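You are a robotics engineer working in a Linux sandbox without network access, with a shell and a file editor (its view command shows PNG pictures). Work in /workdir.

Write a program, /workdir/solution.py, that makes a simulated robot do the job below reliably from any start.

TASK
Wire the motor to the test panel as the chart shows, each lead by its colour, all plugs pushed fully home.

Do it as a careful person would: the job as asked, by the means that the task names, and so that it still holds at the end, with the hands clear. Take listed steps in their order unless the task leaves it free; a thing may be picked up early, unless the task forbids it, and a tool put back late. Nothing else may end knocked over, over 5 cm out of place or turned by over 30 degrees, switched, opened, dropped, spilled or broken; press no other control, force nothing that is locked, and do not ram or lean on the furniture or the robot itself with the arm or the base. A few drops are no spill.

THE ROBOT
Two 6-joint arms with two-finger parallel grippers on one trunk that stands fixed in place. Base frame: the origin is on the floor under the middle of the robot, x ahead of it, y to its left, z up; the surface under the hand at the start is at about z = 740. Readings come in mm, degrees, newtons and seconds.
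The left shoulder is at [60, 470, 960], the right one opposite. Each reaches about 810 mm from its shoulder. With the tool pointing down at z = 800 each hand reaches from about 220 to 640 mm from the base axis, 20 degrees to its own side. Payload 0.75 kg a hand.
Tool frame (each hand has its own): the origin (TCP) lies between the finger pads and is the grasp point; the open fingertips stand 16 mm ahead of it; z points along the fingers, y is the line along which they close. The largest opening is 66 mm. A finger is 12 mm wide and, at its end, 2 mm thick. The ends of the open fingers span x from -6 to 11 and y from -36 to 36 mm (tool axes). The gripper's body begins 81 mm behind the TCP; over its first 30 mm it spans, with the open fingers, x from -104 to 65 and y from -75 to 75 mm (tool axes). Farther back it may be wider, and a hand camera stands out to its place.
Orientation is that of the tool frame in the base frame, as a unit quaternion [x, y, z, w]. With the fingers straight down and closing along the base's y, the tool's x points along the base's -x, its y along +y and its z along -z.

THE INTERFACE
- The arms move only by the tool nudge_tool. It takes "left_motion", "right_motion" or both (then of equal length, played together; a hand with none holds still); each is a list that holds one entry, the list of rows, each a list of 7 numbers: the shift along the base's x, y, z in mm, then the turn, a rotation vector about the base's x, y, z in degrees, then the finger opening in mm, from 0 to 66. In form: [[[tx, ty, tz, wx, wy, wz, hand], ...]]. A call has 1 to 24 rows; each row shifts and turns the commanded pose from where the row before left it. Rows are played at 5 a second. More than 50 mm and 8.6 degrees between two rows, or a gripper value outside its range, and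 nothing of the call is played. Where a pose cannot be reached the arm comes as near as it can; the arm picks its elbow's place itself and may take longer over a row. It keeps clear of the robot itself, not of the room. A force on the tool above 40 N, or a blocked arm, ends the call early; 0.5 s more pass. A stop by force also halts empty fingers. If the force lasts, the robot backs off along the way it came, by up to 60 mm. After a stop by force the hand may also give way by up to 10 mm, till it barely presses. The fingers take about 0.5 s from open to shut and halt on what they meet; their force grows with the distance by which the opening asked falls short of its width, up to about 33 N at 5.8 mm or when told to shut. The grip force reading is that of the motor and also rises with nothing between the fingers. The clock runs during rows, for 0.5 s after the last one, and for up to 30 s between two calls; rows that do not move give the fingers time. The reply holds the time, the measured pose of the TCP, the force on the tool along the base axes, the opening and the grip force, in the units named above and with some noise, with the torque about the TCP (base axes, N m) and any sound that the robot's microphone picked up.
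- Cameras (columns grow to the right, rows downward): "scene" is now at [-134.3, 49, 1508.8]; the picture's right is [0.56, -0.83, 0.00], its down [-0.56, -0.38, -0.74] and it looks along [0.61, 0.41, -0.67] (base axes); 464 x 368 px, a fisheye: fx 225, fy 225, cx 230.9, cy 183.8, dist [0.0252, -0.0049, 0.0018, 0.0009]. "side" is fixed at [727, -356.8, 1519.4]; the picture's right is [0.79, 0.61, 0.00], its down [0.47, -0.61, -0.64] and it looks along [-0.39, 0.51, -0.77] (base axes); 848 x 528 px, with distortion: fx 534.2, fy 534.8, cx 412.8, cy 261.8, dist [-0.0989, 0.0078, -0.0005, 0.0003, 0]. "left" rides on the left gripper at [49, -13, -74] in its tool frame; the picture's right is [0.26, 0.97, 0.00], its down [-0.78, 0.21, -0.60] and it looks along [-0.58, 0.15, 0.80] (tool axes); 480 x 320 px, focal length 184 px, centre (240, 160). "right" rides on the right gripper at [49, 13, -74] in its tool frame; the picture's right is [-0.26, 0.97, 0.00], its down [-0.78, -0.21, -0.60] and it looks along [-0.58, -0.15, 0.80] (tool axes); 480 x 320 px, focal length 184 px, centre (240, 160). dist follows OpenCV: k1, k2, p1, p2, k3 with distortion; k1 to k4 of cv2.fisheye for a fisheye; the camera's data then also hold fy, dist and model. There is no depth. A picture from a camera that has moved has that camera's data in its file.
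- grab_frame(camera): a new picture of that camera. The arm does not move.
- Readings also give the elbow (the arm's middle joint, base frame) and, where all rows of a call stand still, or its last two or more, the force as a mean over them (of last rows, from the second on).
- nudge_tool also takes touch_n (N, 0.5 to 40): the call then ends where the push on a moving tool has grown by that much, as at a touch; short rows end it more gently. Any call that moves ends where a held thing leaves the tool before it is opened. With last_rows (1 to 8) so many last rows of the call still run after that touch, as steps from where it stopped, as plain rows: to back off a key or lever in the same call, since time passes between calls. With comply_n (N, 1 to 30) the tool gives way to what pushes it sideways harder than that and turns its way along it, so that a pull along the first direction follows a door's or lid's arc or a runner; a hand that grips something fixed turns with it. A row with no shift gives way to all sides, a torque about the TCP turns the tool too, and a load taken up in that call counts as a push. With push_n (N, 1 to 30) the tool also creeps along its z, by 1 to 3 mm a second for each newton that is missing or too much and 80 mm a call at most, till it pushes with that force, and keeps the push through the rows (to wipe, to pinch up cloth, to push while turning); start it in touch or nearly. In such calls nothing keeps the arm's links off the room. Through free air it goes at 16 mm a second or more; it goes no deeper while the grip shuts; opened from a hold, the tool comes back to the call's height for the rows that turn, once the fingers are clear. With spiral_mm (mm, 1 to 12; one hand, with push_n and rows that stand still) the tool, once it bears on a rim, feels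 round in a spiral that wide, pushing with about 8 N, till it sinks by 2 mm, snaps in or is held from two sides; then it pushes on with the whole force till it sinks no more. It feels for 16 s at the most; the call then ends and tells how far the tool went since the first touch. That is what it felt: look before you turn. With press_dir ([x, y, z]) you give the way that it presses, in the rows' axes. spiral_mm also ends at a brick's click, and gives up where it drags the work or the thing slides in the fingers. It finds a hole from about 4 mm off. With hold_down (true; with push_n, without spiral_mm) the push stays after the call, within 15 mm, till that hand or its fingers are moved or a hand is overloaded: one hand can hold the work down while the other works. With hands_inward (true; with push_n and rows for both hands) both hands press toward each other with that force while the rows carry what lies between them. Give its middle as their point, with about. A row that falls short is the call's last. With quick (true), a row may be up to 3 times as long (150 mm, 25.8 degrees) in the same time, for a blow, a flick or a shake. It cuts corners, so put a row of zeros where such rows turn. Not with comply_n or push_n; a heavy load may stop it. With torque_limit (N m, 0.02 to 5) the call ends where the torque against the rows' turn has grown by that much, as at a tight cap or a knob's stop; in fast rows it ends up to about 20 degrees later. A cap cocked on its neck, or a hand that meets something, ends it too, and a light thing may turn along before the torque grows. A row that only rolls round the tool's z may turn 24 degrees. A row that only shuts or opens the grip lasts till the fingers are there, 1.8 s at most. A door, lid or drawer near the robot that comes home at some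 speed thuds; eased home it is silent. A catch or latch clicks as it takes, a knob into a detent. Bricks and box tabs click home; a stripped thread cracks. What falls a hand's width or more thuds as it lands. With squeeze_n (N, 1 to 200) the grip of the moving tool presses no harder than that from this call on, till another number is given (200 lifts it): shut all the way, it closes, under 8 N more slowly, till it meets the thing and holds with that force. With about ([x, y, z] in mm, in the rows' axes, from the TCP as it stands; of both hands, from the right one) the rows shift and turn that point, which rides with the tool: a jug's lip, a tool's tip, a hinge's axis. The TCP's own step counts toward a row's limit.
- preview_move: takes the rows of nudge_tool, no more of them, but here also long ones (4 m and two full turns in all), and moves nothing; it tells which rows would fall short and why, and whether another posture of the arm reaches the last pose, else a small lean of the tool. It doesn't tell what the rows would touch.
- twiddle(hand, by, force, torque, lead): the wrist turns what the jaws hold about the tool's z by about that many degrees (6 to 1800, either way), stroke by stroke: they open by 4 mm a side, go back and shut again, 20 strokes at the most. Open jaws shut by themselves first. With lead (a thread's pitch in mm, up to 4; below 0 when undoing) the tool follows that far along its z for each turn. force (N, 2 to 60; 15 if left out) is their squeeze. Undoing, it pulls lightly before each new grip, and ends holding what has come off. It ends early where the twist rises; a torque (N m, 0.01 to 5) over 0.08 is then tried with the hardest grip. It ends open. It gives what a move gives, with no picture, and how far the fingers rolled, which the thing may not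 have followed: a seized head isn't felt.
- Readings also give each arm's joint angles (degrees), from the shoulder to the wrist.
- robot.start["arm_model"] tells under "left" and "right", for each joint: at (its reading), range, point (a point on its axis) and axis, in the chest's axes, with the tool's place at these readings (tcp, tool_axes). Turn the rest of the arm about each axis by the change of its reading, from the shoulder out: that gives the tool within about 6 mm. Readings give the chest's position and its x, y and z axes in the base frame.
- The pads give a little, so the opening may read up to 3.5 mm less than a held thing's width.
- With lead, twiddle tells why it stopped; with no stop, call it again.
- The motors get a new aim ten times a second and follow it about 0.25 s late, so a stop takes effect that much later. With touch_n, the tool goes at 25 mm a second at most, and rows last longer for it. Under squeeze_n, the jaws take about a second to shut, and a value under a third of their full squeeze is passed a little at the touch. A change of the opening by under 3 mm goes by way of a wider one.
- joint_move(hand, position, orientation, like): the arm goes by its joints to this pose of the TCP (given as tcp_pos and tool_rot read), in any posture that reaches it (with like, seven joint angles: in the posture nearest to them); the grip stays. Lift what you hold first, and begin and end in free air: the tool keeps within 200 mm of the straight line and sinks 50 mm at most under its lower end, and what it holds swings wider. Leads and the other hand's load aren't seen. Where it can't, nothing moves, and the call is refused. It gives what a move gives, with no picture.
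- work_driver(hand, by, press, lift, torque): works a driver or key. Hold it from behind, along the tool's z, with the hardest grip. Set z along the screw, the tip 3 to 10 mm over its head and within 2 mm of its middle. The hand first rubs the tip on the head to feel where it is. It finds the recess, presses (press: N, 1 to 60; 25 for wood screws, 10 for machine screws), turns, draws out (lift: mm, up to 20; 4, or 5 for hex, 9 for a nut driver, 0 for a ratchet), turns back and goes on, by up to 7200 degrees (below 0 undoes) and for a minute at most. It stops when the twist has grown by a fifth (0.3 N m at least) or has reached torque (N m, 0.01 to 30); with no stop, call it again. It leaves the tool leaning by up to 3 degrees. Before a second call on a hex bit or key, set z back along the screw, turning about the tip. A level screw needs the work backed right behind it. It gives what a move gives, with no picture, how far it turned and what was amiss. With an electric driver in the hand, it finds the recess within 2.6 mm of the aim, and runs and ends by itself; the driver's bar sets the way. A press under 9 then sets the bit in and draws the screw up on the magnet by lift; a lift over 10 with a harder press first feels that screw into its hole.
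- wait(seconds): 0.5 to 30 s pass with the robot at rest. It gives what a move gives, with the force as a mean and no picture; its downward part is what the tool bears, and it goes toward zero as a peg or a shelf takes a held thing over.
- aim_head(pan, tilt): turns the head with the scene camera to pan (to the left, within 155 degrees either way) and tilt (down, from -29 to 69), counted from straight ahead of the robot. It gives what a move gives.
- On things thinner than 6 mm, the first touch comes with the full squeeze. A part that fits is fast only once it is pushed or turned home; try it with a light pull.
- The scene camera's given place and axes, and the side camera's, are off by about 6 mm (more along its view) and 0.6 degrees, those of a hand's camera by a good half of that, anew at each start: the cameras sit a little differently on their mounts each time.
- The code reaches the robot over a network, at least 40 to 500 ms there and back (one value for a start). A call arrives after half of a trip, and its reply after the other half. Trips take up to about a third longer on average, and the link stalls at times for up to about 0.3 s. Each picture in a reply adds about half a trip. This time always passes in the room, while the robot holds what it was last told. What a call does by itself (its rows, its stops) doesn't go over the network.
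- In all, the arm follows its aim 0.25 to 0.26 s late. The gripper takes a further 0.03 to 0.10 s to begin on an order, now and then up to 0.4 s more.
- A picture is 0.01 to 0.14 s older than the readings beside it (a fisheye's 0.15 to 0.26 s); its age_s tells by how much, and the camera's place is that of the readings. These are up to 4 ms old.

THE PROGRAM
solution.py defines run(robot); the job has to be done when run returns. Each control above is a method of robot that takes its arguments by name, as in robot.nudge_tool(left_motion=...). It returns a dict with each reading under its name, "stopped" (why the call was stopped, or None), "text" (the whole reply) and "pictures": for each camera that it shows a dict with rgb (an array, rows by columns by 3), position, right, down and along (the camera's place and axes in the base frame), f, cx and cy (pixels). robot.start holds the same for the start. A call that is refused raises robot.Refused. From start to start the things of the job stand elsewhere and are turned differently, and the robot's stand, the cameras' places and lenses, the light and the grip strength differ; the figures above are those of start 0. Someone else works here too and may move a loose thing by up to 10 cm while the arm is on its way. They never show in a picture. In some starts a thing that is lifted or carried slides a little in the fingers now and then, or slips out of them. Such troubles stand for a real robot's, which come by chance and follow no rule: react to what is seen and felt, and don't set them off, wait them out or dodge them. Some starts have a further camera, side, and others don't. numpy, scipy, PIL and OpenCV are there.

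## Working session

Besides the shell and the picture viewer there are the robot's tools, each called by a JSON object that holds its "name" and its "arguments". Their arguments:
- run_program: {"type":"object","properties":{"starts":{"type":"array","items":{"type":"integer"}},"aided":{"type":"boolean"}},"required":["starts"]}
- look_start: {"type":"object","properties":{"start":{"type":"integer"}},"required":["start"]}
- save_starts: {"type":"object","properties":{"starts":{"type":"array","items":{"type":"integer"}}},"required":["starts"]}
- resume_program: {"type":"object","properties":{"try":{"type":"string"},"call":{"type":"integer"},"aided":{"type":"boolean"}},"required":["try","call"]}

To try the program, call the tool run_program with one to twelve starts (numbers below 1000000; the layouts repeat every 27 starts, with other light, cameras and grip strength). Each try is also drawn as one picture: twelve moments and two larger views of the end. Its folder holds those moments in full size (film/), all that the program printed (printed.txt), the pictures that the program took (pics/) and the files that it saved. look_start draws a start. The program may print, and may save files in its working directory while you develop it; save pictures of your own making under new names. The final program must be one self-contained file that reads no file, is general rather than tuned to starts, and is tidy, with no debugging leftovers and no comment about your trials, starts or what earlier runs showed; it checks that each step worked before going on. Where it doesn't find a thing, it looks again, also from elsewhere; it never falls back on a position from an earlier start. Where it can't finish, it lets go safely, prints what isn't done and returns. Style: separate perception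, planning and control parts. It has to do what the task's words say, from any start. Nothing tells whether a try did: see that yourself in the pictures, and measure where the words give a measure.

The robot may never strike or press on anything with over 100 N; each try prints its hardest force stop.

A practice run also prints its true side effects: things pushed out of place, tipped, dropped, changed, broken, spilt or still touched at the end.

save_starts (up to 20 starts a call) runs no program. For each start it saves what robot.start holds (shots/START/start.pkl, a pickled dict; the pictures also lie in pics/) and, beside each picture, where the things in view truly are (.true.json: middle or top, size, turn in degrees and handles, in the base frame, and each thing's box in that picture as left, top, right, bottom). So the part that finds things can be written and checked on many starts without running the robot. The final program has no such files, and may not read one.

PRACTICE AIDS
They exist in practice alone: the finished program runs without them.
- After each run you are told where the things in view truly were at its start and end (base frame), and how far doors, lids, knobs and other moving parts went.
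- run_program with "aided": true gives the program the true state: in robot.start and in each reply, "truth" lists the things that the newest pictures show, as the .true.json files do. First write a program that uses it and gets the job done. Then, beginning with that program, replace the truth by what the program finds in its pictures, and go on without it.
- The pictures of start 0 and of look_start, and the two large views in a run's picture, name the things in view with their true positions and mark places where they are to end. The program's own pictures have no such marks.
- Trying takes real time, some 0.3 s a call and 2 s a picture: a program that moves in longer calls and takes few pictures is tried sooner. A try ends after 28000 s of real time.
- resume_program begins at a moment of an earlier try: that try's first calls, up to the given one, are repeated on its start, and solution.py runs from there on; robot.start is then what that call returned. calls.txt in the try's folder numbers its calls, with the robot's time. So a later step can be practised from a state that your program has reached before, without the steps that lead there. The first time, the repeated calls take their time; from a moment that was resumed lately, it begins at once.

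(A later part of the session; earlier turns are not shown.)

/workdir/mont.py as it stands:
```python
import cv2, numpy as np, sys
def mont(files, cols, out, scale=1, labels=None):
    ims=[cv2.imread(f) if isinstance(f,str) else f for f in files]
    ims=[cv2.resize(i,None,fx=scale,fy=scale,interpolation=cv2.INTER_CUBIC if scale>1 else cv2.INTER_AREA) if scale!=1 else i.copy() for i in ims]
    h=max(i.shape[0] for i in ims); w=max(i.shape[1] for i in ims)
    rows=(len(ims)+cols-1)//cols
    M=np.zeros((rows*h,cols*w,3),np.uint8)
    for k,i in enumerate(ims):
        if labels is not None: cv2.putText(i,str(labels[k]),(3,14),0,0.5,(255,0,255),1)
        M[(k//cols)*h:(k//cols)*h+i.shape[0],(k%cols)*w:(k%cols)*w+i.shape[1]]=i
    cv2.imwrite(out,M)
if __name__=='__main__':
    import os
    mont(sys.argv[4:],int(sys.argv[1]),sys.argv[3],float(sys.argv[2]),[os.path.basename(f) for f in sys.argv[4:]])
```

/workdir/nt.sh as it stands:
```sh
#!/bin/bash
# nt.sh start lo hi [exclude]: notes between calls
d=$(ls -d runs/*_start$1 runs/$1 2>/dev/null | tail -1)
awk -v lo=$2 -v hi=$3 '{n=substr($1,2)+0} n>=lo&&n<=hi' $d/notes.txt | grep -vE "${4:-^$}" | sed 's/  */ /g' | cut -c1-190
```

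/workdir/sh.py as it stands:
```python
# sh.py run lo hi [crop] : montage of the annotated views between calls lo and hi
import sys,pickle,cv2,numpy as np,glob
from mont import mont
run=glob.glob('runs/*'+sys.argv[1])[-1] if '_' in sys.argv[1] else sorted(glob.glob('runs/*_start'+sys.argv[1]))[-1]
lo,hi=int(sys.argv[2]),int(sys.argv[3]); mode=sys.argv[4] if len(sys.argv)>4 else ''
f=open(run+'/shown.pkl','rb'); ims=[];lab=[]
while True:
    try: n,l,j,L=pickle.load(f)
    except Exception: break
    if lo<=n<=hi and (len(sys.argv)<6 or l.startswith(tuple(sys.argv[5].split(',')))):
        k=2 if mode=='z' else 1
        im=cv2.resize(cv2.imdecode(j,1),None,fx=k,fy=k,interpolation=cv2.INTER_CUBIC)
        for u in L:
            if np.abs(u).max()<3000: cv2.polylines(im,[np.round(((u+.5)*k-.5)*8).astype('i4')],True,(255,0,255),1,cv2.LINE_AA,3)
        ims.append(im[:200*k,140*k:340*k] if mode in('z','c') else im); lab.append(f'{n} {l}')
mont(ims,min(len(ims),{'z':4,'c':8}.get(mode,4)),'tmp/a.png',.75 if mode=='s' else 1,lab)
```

```bash
cd /workdir && ./nt.sh 4 104 135 'arrive'; ./nt.sh 4 200 236 'arrive|trim'; grep -B1 HOME runs/012_start4/notes.txt | grep err | sed 's/.*true//'; python3 sh.py 4 104 270 z hold
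```

```text
[104 168s] feel 21.1 of 19.6: behind 3.4 [-11.4 -7.4 7.4]
[104 168s] down [-0.7 -1.6 -2.1] F [-11.4 -7.4 7.4]
[105 169s] shut 10.7 F [-6. -4.4 4.6] middle [ 6.3 1.8 14.9]
[107 171s] hold w 10.7 tip [32.7 1. 31.2] slant 58.9->58.7 along -1.0 across 0.3 sc 0.86 true [ 483. -256. 764.] tilt 91 err [3.5 1.6 3.1]
[107 171s] insert ROTOR IN -163.84286122537168
[110 179s] fit motor True 75/120 [-0.1 -0.3 -0.4 0.2 -0. -0.3] [0.7 0.6 0.7 0.7]
[110 179s] hold w 10.7 tip [32.9 -0.7 31.2] slant 58.7->58.8 along 0.1 across -0.1 sc 0.50 true [ 553. -225. 826.] tilt 2 err [ 1. 0.1 -0.2]
[110 179s] miss [ -0.4 -0.8 -13.8] tilt 1.7
[111 182s] push told 5 depth -0.2 side [2.5 2.5] F [-6.6 -3.8 6.5] []
[112 183s] push told 10 depth 0.0 side [3.8 3.1] F [-4.4 -2.5 8.6] []
[112 183s] PUSHED right green ROTOR IN False hd -164 side [-4.5 -1.9 -0. ] across 9.6 place 28.9 F [-4.4 -2.5 8.6]
[113 183s] fit motor True 78/135 [-0.3 -0.4 -0.6 0.2 -0. -0.2] [0.4 0.6 0.7 0.7]
[113 183s] sounded [ 0.6 0.1 -0.2] miss [-3.9 -2.4 0.5]
[113 183s] hold w 10.7 tip [33.5 -0.9 32. ] slant 58.8->59.3 along 0.9 across 0.4 sc 0.51 true [ 556. -223. 813.] tilt 2 err [ 1.7 -0.1 -1.5]
[117 188s] fit motor True 73/117 [ 0. -0.3 -0.4 0.2 0. -0.2] [0.8 0.7 0.7 0.7]
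[117 188s] hold w 10.7 tip [33.3 -0.9 31.9] slant 59.3->59.4 along -0.2 across -0.0 sc 0.51 true [ 552. -228. 829.] tilt 1 err [ 2. 0.2 -1.3]
[117 188s] miss [ 0.5 1.8 -15.7] tilt 0.4
[118 190s] trim was [ 0.5 1.8 -8.7] now [-0. -1.5 -0.5] False
[119 192s] trim was [-0. -1.5 -0.5] now [-1.1 0.3 -0.7] True
[120 193s] trim was [-1.1 0.3 -0.7] now [-0.7 -0.7 0.9] False
[121 195s] push told 5 depth 1.2 side [1.3 0.8] F [-7.6 -3.6 6.8] []
[122 196s] push told 10 depth 1.4 side [3.1 1.6] F [-5.4 -2.9 10.3] []
[123 198s] push told 15 depth 1.5 side [4.9 2. ] F [-4.1 -3.1 10.8] []
[123 198s] PUSHED right green ROTOR IN False hd -164 side [-5.2 -0.5 -1.5] across 10.5 place 29.6 F [-4.1 -3.1 10.8]
[124 198s] fit motor True 76/134 [-0.3 -0.3 -0.7 0.1 0.1 -0.1] [0.5 0.6 0.7 0.7]
[124 198s] sounded [ 1. 0.2 -0.4] miss [-7.6 -2.6 0.5]
[124 198s] hold w 10.7 tip [30.9 -0.5 34.6] slant 59.4->59.4 along -0.7 across 3.6 sc 0.52 true [ 555. -226. 812.] tilt 5 err [ 6.5 2.7 -0.5]
[128 203s] fit motor True 78/124 [-0.1 -0.2 -0.5 0.1 0.1 -0.1] [0.7 0.7 0.7 0.7]
[128 203s] hold w 10.7 tip [30.6 -0.4 34.5] slant 59.4->59.4 along -0.3 across 0.0 sc 0.52 true [ 548. -229. 828.] tilt 7 err [ 6.4 2.7 -0.6]
[128 203s] miss [ -0.1 0.2 -15.4] tilt 0.7
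[129 206s] push told 5 depth -0.1 side [3. 1.6] F [-7.5 -4.5 8.8] []
[130 207s] push told 10 depth 0.2 side [4.8 2.2] F [-4.2 -2.9 10.7] []
[130 207s] PUSHED right green ROTOR IN False hd -164 side [-5.2 -0.8 -0.2] across 14.1 place 28.5 F [-4.2 -2.9 10.7]
[131 207s] fit motor True 81/137 [-0.1 -0.3 -0.4 0.1 0. -0.1] [0.6 0.7 0.7 0.7]
[131 207s] sounded [ 1.3 0.2 -0.4] miss [-5.9 -1.3 0.5]
[131 207s] hold w 10.7 tip [30.4 -0.8 35.9] slant 59.4->59.5 along 0.5 across 1.3 sc 0.53 true [ 551. -228. 812.] tilt 10 err [ 8.5 3.3 -0.5]
[135 212s] fit motor True 76/125 [-0. -0.3 -0.4 0.1 0.1 -0.1] [0.7 0.7 0.6 0.7]
[135 212s] hold w 10.7 tip [29.9 -0.6 35.6] slant 59.5->59.5 along -0.6 across 0.0 sc 0.54 true [ 546. -228. 828.] tilt 12 err [ 8.8 3.1 -0.8]
[135 212s] miss [ -0.4 -0.8 -15.2] tilt 0.5
[202 314s] fit motor True 68/105 [-0.4 0.9 -0.4 0.1 0.2 0.2] [0.6 0.5]
[202 314s] green [ 506.5 -227.1 746. ] hd -111 dip -0 sc 0.73 cr 0.00 true [ 500. -234. 748.] tilt 77 err [ 5. 3.2 -2. ]
[202 314s] pick (50, 30, 24) moved 1.2 twist 3.4
[204 316s] fit motor True 45/76 [-0.4 0.4 -0.8 0. 0.2 0.1] [0.6 0.5]
[204 316s] green [ 504.9 -227.9 748.4] hd -103 dip 14 sc 0.84 cr 0.00 true [ 500. -234. 748.] tilt 77 err [ 4. 2.3 -0.6]
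[204 316s] pick (50, 30, 24) moved 3.7 twist 15.7
[206 319s] fit motor False 35/53 [0. 0. 0. 0. 0. 0.] [0.5]
[206 319s] green [ 507. -227.8 746. ] hd -113 dip -0 sc 0.87 cr 0.00 true [ 500. -234. 748.] tilt 77 err [ 5.5 2.5 -2. ]
[206 319s] pick (50, 30, 24) moved 3.5 twist 16.4
[208 322s] fit motor True 49/76 [-0.5 0.3 -0.7 0. 0.2 0.1] [0.6 0.6]
[208 322s] green [ 507.4 -227.8 746. ] hd -114 dip -0 sc 0.90 cr 0.00 true [ 500. -234. 748.] tilt 77 err [ 5.8 2.6 -2. ]
[208 322s] pick (50, 30, 24) moved 0.7 twist 1.2
[209 325s] feel 23.2 of 24.2: behind 1.2 [-10.8 -8.5 6.2]
[210 326s] feel 25.7 of 24.2: behind 2.9 [-13.1 -8.7 12.4]
[210 326s] down [-0.3 -1.1 -1.8] F [-13.1 -8.7 12.4]
[211 327s] shut 10.7 F [-9.4 -7.2 7.3] middle [ 4.9 1.1 16.1]
[213 328s] hold w 10.7 tip [29.3 0.1 37.2] slant 63.5->62.3 along -0.7 across 8.0 sc 0.87 true [ 485. -242. 760.] tilt 88 err [ 6.6 2.7 -3.4]
[213 328s] insert FIELD OUT -133.51129980058022
[217 338s] fit motor True 78/121 [-0.1 -0.5 -0.2 -0.1 0. -0. ] [0.7 0.7 0.7]
[217 338s] hold w 10.7 tip [30.7 -0.2 38. ] slant 62.3->62.3 along 1.6 across 0.1 sc 0.51 true [ 553. -277. 825.] tilt 15 err [6.7 5.1 0.1]
[217 338s] miss [ 1.3 -2.3 -13.1] tilt 1.3
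[220 344s] push told 5 depth 0.7 side [1.2 1.7] F [-7.9 -1.3 6.9] []
[221 345s] push told 10 depth 0.6 side [2.6 2.7] F [-7.1 -1.1 9.8] []
[221 345s] PUSHED right green FIELD OUT False hd -134 side [-3.7 0. -0.6] across 19.4 place 30.0 F [-7.1 -1.1 9.8]
[222 345s] fit motor True 82/130 [-0.2 -0.3 0.1 -0.1 0. -0. ] [0.7 0.6 0.6]
[222 345s] sounded [ 1.2 0.9 -0.5] miss [-3.7 -3.2 0.5]
[222 345s] hold w 10.7 tip [30.5 -0.3 39.8] slant 62.3->61.5 along 0.7 across 1.7 sc 0.54 true [ 556. -278. 812.] tilt 12 err [ 8.4 6.5 -0.5]
[226 350s] fit motor True 74/116 [ 0.1 -0.2 0.1 -0.1 -0. 0. ] [0.6 0.8 0.7]
[226 350s] hold w 10.7 tip [30.6 -0.3 39.8] slant 61.5->61.5 along 0.1 across 0.0 sc 0.52 true [ 552. -281. 829.] tilt 11 err [ 8.9 7.1 -0.6]
[226 350s] miss [ -0.3 0.2 -16.4] tilt 0.4
[227 353s] push told 5 depth 2.1 side [2.1 2.1] F [-7.7 -3.5 6.3] []
[228 355s] push told 10 depth 5.3 side [2.1 2.2] F [-7.1 -2.5 7.8] []
[229 356s] push told 15 depth 8.1 side [2.9 3.1] F [-6.2 0.3 9.1] []
[230 357s] push told 20 depth 11.1 side [3.2 3.4] F [-3.9 0.1 8.6] []
[231 359s] push told 25 depth 10.8 side [4.6 4.4] F [-4.3 -0.4 13.2] []
[232 360s] push told 30 depth 12.3 side [5.2 5.2] F [-2.7 0.4 14.8] []
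[232 360s] PUSHED right green FIELD OUT False hd -134 side [ -7.3 0.2 -12.3] across 20.5 place 30.8 F [-2.7 0.4 14.8]
 [560. 255. 796.] tilt 1 err [-0.4  2.8 -2. ]
 [560. 125. 795.] tilt 1 err [ 0.2  3.  -1. ]
 [ 551. -227.  795.] tilt 0 err [ 3.5  2.8 -1. ]
 [ 556. -277.  795.] tilt 0 err [ 5.   3.3 -1. ]
 [ 560. -100.  795.] tilt 0 err [ 3.3  3.4 -1. ]
```

View /workdir/tmp/a.png

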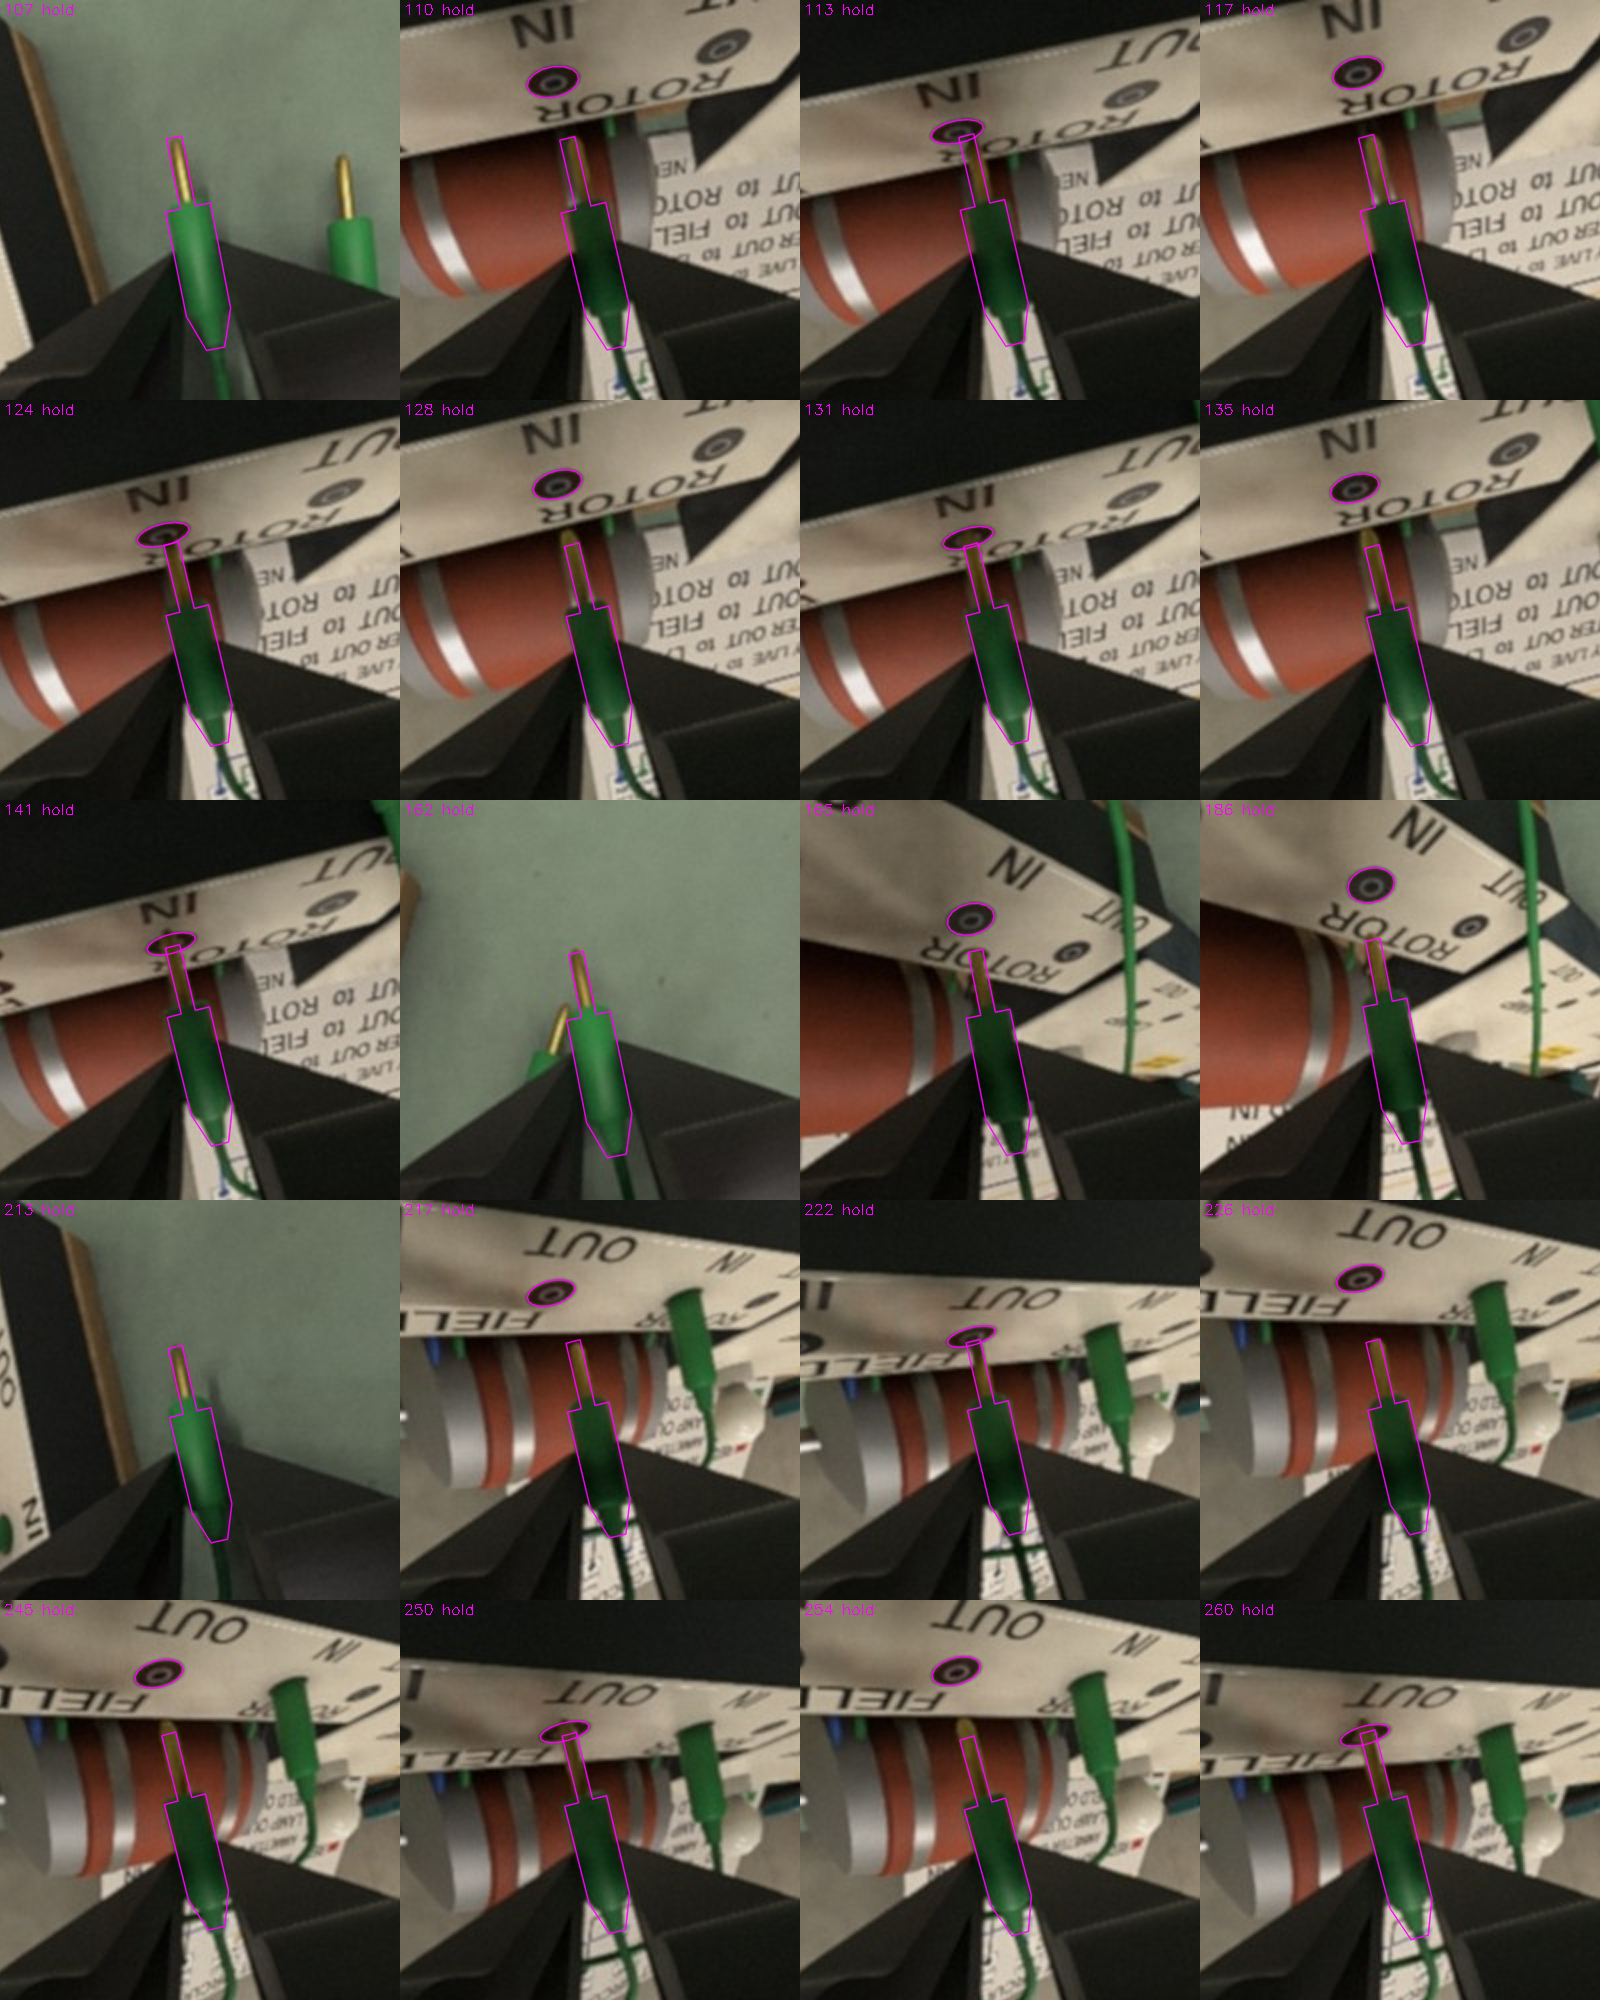

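```bash
cd /workdir && ls && wc -l src/* && cat build.sh nt.sh ev.sh && cat src/10_geometry* src/20_view* src/21_edges*
```

```text
__pycache__
bak
build.sh
dev
ev.sh
mont.py
nt.sh
pics
runs
sh.py
shots
solution.py
src
start0
tmp
v.sh
  210 src/10_geometry.py
   56 src/20_view.py
   70 src/21_edges.py
   87 src/22_hand.py
  152 src/24_units.py
  199 src/26_plugs.py
   91 src/28_bench.py
  253 src/30_planning.py
  130 src/40_arm.py
  386 src/50_task.py
 1634 total
#!/bin/bash
# build.sh [sim-time limit] [extra dev file]: dev build with logging wrapper
cat src/*.py $2 dev/wrap.py > solution.py; echo "LIMIT = ${1:-1200}" >> solution.py; python3 -m py_compile solution.py && wc -l solution.py
#!/bin/bash
# nt.sh start lo hi [exclude]: notes between calls
d=$(ls -d runs/*_start$1 runs/$1 2>/dev/null | tail -1)
awk -v lo=$2 -v hi=$3 '{n=substr($1,2)+0} n>=lo&&n<=hi' $d/notes.txt | grep -vE "${4:-^$}" | sed 's/  */ /g' | cut -c1-190
#!/bin/bash
# ev.sh RUNNO [pattern]: key events per start
for d in runs/$1_start*; do echo "== $d"; grep -E "${2:-PICK|MISSED|FAILED|NO GRASP|NOT FOUND|put down|! [^N]|pop|Error|LOOSE}" $d/notes.txt | grep -v 'push told' | sed 's/  */ /g' | cut -c1-${3:-110}; done
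"""Wires a motor to its test panel with five coloured leads.

Each plug is taken at a slant, so that the hand's camera sees its pin, stood upright over its
socket, lined up by sight and pushed until it snaps home.  Lengths are in mm, angles in degrees.
"""
import itertools
import re
from dataclasses import dataclass

import cv2
import numpy as np
from scipy.spatial.transform import Rotation

# ======================================================================================
# The job and its things
# ======================================================================================

CHART = {
    "red": ("SUPPLY LIVE", "AMMETER IN"),
    "yellow": ("AMMETER OUT", "LAMP IN"),
    "blue": ("LAMP OUT", "FIELD IN"),
    "green": ("FIELD OUT", "ROTOR IN"),
    "black": ("ROTOR OUT", "SUPPLY NEUTRAL"),
}
TABLE_Z = 740.0
DECK_HEIGHT = 43.0            # the faces that carry the sockets, over the table
DECK_Z = TABLE_Z + DECK_HEIGHT
DECK_FRONT = -25.0            # their front edge, from the row of sockets
RING_RADIUS, RING_HEIGHT = 6.6, 1.0
PIN_LENGTH, PIN_RADIUS = 18.0, 2.0
BODY_END, BODY_RADIUS = 46.0, 6.0     # places on a plug are counted back from the pin's tip
BODY_MIDDLE, PLUG_LENGTH = 32.0, 56.0
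PANEL_LABEL = (46, -45, 0), (103, 45, 0)


# ======================================================================================
# Geometry and kinematics
# ======================================================================================

UP = np.array([0.0, 0.0, 1.0])
SIDE = {"left": 1.0, "right": -1.0}
UPPER_ARM, FOREARM, HAND_LENGTH, ELBOW_OFFSET = 305.94, 300.0, 199.6, 11.31
JOINT_LOW = np.array([-175.0, -104.0, 2.0, -175.0, 6.0, -175.0])      # the wrist stays bent one way
JOINT_HIGH = np.array([175.0, 70.0, 178.0, 175.0, 126.0, 175.0])


def about_z(angle):
    c, s = np.cos(np.radians(angle)), np.sin(np.radians(angle))
    return np.array([[c, -s, 0], [s, c, 0], [0, 0, 1]])


def about_y(angle):
    c, s = np.cos(np.radians(angle)), np.sin(np.radians(angle))
    return np.array([[c, 0, s], [0, 1, 0], [-s, 0, c]])


def turn(vector):
    return Rotation.from_rotvec(vector, degrees=True).as_matrix()


def turn_between(start, end):
    """The rotation vector that takes one orientation to another."""
    return Rotation.from_matrix(end @ start.T).as_rotvec(degrees=True)


def unit(vectors):
    return vectors / np.maximum(np.linalg.norm(vectors, axis=-1, keepdims=True), 1e-9)


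def angle_between(a, b):
    return np.degrees(np.arccos(np.clip(np.sum(a * b, axis=-1), -1, 1)))


def swing(a, b):
    """The smallest rotation that takes direction a to direction b."""
    return turn(unit(np.cross(a, b)) * angle_between(a, b))


def heading_of(vector):
    return np.degrees(np.arctan2(vector[1], vector[0]))


def wrap(angle):
    return (angle + 180) % 360 - 180


def leaning(heading, lean):
    """The tool with its camera side towards heading, its fingers swung that way from straight down."""
    return about_z(heading) @ about_y(-lean) @ np.diag([1.0, -1.0, -1.0])


@dataclass
class Pose:
    at: np.ndarray
    axes: np.ndarray

    def to_world(self, points):
        return points @ self.axes.T + self.at

    def to_local(self, points):
        return (points - self.at) @ self.axes

    def carry(self, local):
        return Pose(self.to_world(local.at), self.axes @ local.axes)

    def inverse(self):
        return Pose(-self.at @ self.axes, self.axes.T)

    def step_to(self, other):
        """The shift and the rotation vector, in one array, that lead to another pose."""
        return np.concatenate([other.at - self.at, turn_between(self.axes, other.axes)])

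    def shifted(self, by):
        return Pose(self.at + by, self.axes)

    def turned(self, rotation, pivot):
        return Pose(pivot + rotation @ (self.at - pivot), rotation @ self.axes)


class Kinematics:
    """One arm: waist, shoulder, elbow, and a wrist whose three axes meet."""

    def __init__(self, hand):
        self.sense = -SIDE[hand]
        self.shoulder = np.array([60.0, 470.0 * SIDE[hand], 960.0])

    def pose(self, joints):
        waist = about_z(self.sense * joints[0])
        forearm = waist @ about_y(joints[1] + joints[2])
        tool = forearm @ about_z(self.sense * joints[3]) @ about_y(joints[4]) @ about_z(self.sense * joints[5])
        elbow = self.shoulder + waist @ about_y(joints[1] + ELBOW_OFFSET)[:, 2] * UPPER_ARM
        return Pose(elbow + forearm[:, 2] * FOREARM + tool[:, 2] * HAND_LENGTH, tool)

    def _reach(self, target, end):
        """Waist, shoulder and elbow that bring a point fixed to the forearm as near as can be to the target."""
        x, y, z = target - self.shoulder
        out, lower = np.sqrt(max(x * x + y * y - end[1] ** 2, 1.0)), np.hypot(end[0], end[2])
        span = np.clip(np.hypot(out, z), abs(UPPER_ARM - lower) + 1, UPPER_ARM + lower - 0.5)
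        rise = np.arccos((UPPER_ARM ** 2 + span ** 2 - lower ** 2) / (2 * UPPER_ARM * span))
        fall = np.arccos((lower ** 2 + span ** 2 - UPPER_ARM ** 2) / (2 * lower * span))
        waist = np.degrees(np.arctan2(y, x) - np.arctan2(end[1], out))
        shoulder = np.degrees(np.arctan2(out, z) - rise) - ELBOW_OFFSET
        elbow = np.degrees(rise + fall - np.arctan2(end[0], end[2])) + ELBOW_OFFSET
        return [self.sense * waist, shoulder, elbow]

    def joints(self, pose):
        arm = self._reach(pose.at - pose.axes[:, 2] * HAND_LENGTH, UP * FOREARM)
        rest = (about_z(self.sense * arm[0]) @ about_y(arm[1] + arm[2])).T @ pose.axes
        wrist = np.degrees([self.sense * np.arctan2(rest[1, 2], rest[0, 2]), np.arccos(np.clip(rest[2, 2], -1, 1)),
                            self.sense * np.arctan2(rest[2, 1], -rest[2, 0])])
        return np.concatenate([arm, wrist])

    def joints_with_wrist(self, position, wrist):
        hand = about_z(self.sense * wrist[0]) @ about_y(wrist[1])[:, 2]
        return np.concatenate([self._reach(position, UP * FOREARM + hand * HAND_LENGTH), wrist])

    def forearm(self, pose):
        """Points along the middle of the forearm."""
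        joints = self.joints(pose)
        way = about_z(self.sense * joints[0]) @ about_y(joints[1] + joints[2])[:, 2]
        return pose.at - pose.axes[:, 2] * HAND_LENGTH - np.outer([0, 100, 200], way)

    def leeway(self, pose):
        """Degrees left to the nearest joint limit, a straight elbow counting as one; below 0 out of reach."""
        joints = self.joints(pose)
        return min((joints - JOINT_LOW).min(), (JOINT_HIGH - joints).min(), (joints[2] - 22) / 2)

    def path(self, start, goal, step=45.0):
        """Poses about a row apart: the TCP goes straight while the wrist's joints turn evenly."""
        first, last = self.joints(start)[3:], self.joints(goal)[3:]

        def poses(count):
            return [self.pose(self.joints_with_wrist(start.at + (goal.at - start.at) * part, first + (last - first) * part))
                    for part in np.arange(1, count) / count] + [goal]
        rough = poses(6)
        sharpest = max(np.linalg.norm(turn_between(a.axes, b.axes)) for a, b in zip([start] + rough, rough))
        return poses(int(max(np.linalg.norm(goal.at - start.at) / step, np.abs(last - first).max() / 14, sharpest * 0.75)) + 1)


KINEMATICS = {hand: Kinematics(hand) for hand in SIDE}


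@dataclass
class Unit:
    """The panel or the motor.  Its frame lies amid its sockets, x to the rear, y along the row."""
    name: str
    length: float
    depth: float
    sockets: dict             # name: y
    parts: list               # boxes that stand on or behind the deck: (lowest, highest corner)
    pose: Pose = None

    def socket(self, name):
        return self.pose.to_world(np.array([0.0, self.sockets[name], RING_HEIGHT]))

    @property
    def deck(self):
        return (DECK_FRONT, -self.length / 2, -DECK_HEIGHT), (DECK_FRONT + self.depth, self.length / 2, 0)


def make_panel():
    sockets = {"AMMETER OUT": 205, "AMMETER IN": 155, "SUPPLY LIVE": 25, "SUPPLY NEUTRAL": -25, "LAMP IN": -150, "LAMP OUT": -200}
    meter, lamp = ((37, 143, 0), (97, 216, 12)), ((50, -197, 0), (94, -153, 66))
    return Unit("panel", 489.5, 129.3, sockets, [meter, lamp])


def make_motor():
    sockets = {"ROTOR OUT": 69, "ROTOR IN": 25, "FIELD OUT": -25, "FIELD IN": -69}
    board, drum = ((-30, -96, -43), (118, 96, -31)), ((34, -90, -32), (112, 58, 46))
    return Unit("motor", 190, 50, sockets, [board, drum])


# ======================================================================================
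# Perception: pictures
# ======================================================================================

def soft_step(values, middle, width):
    return np.clip(0.5 + (values - middle) / width, 0, 1)


def sample(image, pixels):
    """Bilinear values of an image at an array of (column, row); not a number outside it."""
    flat = np.ascontiguousarray(pixels, np.float32).reshape(-1, 2)
    padded = np.zeros((-(-len(flat) // 1024) * 1024, 2), np.float32)
    padded[:len(flat)] = flat
    values = cv2.remap(image, padded.reshape(-1, 1024, 2), None, cv2.INTER_LINEAR,
                       borderMode=cv2.BORDER_CONSTANT, borderValue=(np.nan,) * 4)
    return values.reshape(-1, *image.shape[2:])[:len(flat)].reshape(pixels.shape[:-1] + image.shape[2:])


def fill_hull(mask, pixels):
    cv2.fillConvexPoly(mask, cv2.convexHull(np.clip(pixels * 4, -2e4, 2e4).astype(np.int32)), 1, shift=2)


class View:
    """A picture and the pose of its camera, whose axes are right, down and along."""

    def __init__(self, picture):
        self.rgb = np.asarray(picture["rgb"], np.float32)
        self.grey = self.rgb.mean(axis=2)
        self.camera = Pose(np.array(picture["position"], float),
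                           np.array([picture["right"], picture["down"], picture["along"]], float).T)
        self.focal = float(picture["f"])
        self.centre = np.array([picture["cx"], picture["cy"]], float) - 0.5
        self.fisheye = picture["dist"] if picture.get("model") == "fisheye" else None

    def project(self, points, camera=None):
        local = (camera or self.camera).to_local(points)
        plane = local[..., :2] / np.maximum(local[..., 2:], 1e-3)
        if self.fisheye is not None:
            radius = np.maximum(np.linalg.norm(plane, axis=-1, keepdims=True), 1e-9)
            angle = np.arctan(radius)
            plane = plane / radius * angle * np.polyval([*self.fisheye[::-1], 1], angle ** 2)
        return plane * self.focal + self.centre

    def rays(self, pixels):
        plane = (np.asarray(pixels, float) - self.centre) / self.focal
        return unit(np.concatenate([plane, np.ones_like(plane[..., :1])], axis=-1)) @ self.camera.axes.T

    def on_level(self, pixels, height):
        rays = self.rays(pixels)
        return self.camera.at + rays * (height - self.camera.at[2]) / np.minimum(rays[..., 2:], -1e-3)


def grid(xs, ys, zs):
    return np.array(list(itertools.product(xs, ys, zs)), float)


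@dataclass
class Edges:
    """Points on the outlines of a model, with the way each outline runs and the side that is the brighter."""
    points: np.ndarray
    along: np.ndarray
    bright: np.ndarray

    def __add__(self, other):
        return Edges(*(np.concatenate(pair) for pair in zip(vars(self).values(), vars(other).values())))

    def __getitem__(self, chosen):
        return Edges(self.points[chosen], self.along[chosen], self.bright[chosen])

    def placed(self, pose):
        return Edges(pose.to_world(self.points), self.along @ pose.axes.T, self.bright @ pose.axes.T)


def straight_edge(start, end, bright, spacing):
    start, end = np.array(start, float), np.array(end, float)
    count = max(2, round(np.linalg.norm(end - start) / spacing))
    points = start + (end - start) * ((np.arange(count) + 0.5) / count)[:, None]
    return Edges(points, np.tile(unit(end - start), (count, 1)), np.tile(np.array(bright, float), (count, 1)))


def round_edge(centre, radius, count):
    out = np.array([about_z(angle)[:, 0] for angle in np.arange(count) * 360 / count])
    return Edges(centre + out * radius, np.cross(UP, out), out)


def find_edges(image, pixels, normals, reach):
    """Where along each normal, within reach, the image brightens most steeply: (offset, steepness)."""
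    steps = np.arange(-reach - 1.5, reach + 1.51, 0.5)
    profile = sample(image, pixels[:, None] + normals[:, None] * steps[:, None])
    rise = np.nan_to_num(profile[:, 4:] - profile[:, :-4])
    peaks = (rise[:, 1:-1] >= rise[:, :-2]) & (rise[:, 1:-1] > rise[:, 2:])
    best = (peaks * rise[:, 1:-1] * (1 - 0.4 * (steps[3:-3] / reach) ** 2)).argmax(axis=1)
    rows = np.arange(len(best))
    before, top, after = (rise[rows, best + k] for k in range(3))
    offsets = steps[3:-3][best] + np.clip(0.25 * (after - before) / (2 * top - before - after + 1e-6), -0.25, 0.25)
    return offsets, top * peaks[rows, best] / (np.nan_to_num(profile[rows, best + 5]) + 20)


def align_camera(view, image, edges, prior, spread, reaches, start=None):
    """Moves a camera until the model's edges fall on those of the image.

    spread is the covariance of the prior's shift and turn.  Gives the camera, how well each edge point
    agrees, from 0 to 1, and the covariance that is left.
    """
    camera, stiffness = start or prior, np.linalg.inv(spread)
    for reach in reaches:
        pixels = view.project(edges.points, camera)
        normals = unit(view.project(edges.points + 0.1 * edges.along, camera) - pixels)[:, ::-1] * [1, -1]
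        towards = view.project(edges.points + 0.1 * edges.bright, camera) - pixels
        normals *= np.sign(np.sum(normals * towards, axis=1, keepdims=True))
        offsets, steepness = find_edges(image, pixels, normals, reach)
        local = camera.to_local(edges.points)
        depth = np.maximum(local[:, 2:], 1.0)
        slope = np.hstack([normals, -np.sum(normals * local[:, :2], axis=1, keepdims=True) / depth])
        slope = slope * view.focal / depth @ camera.axes.T
        jacobian = np.hstack([-slope, np.radians(np.cross(slope, edges.points - camera.at))])
        strayed = prior.step_to(camera)
        change, clear = np.zeros(6), soft_step(steepness, 0.08, 0.08)
        for tolerance in (reach, reach / 2, reach / 3):
            agreement = clear / (1 + ((offsets - jacobian @ change) / tolerance) ** 2) ** 2
            weighted = jacobian.T * agreement / (0.4 * reach) ** 2
            change = np.linalg.solve(weighted @ jacobian + stiffness, weighted @ offsets - stiffness @ strayed)
        camera = Pose(camera.at + change[:3], turn(change[3:]) @ camera.axes)
    return camera, agreement, np.linalg.inv(weighted @ jacobian + stiffness)
```

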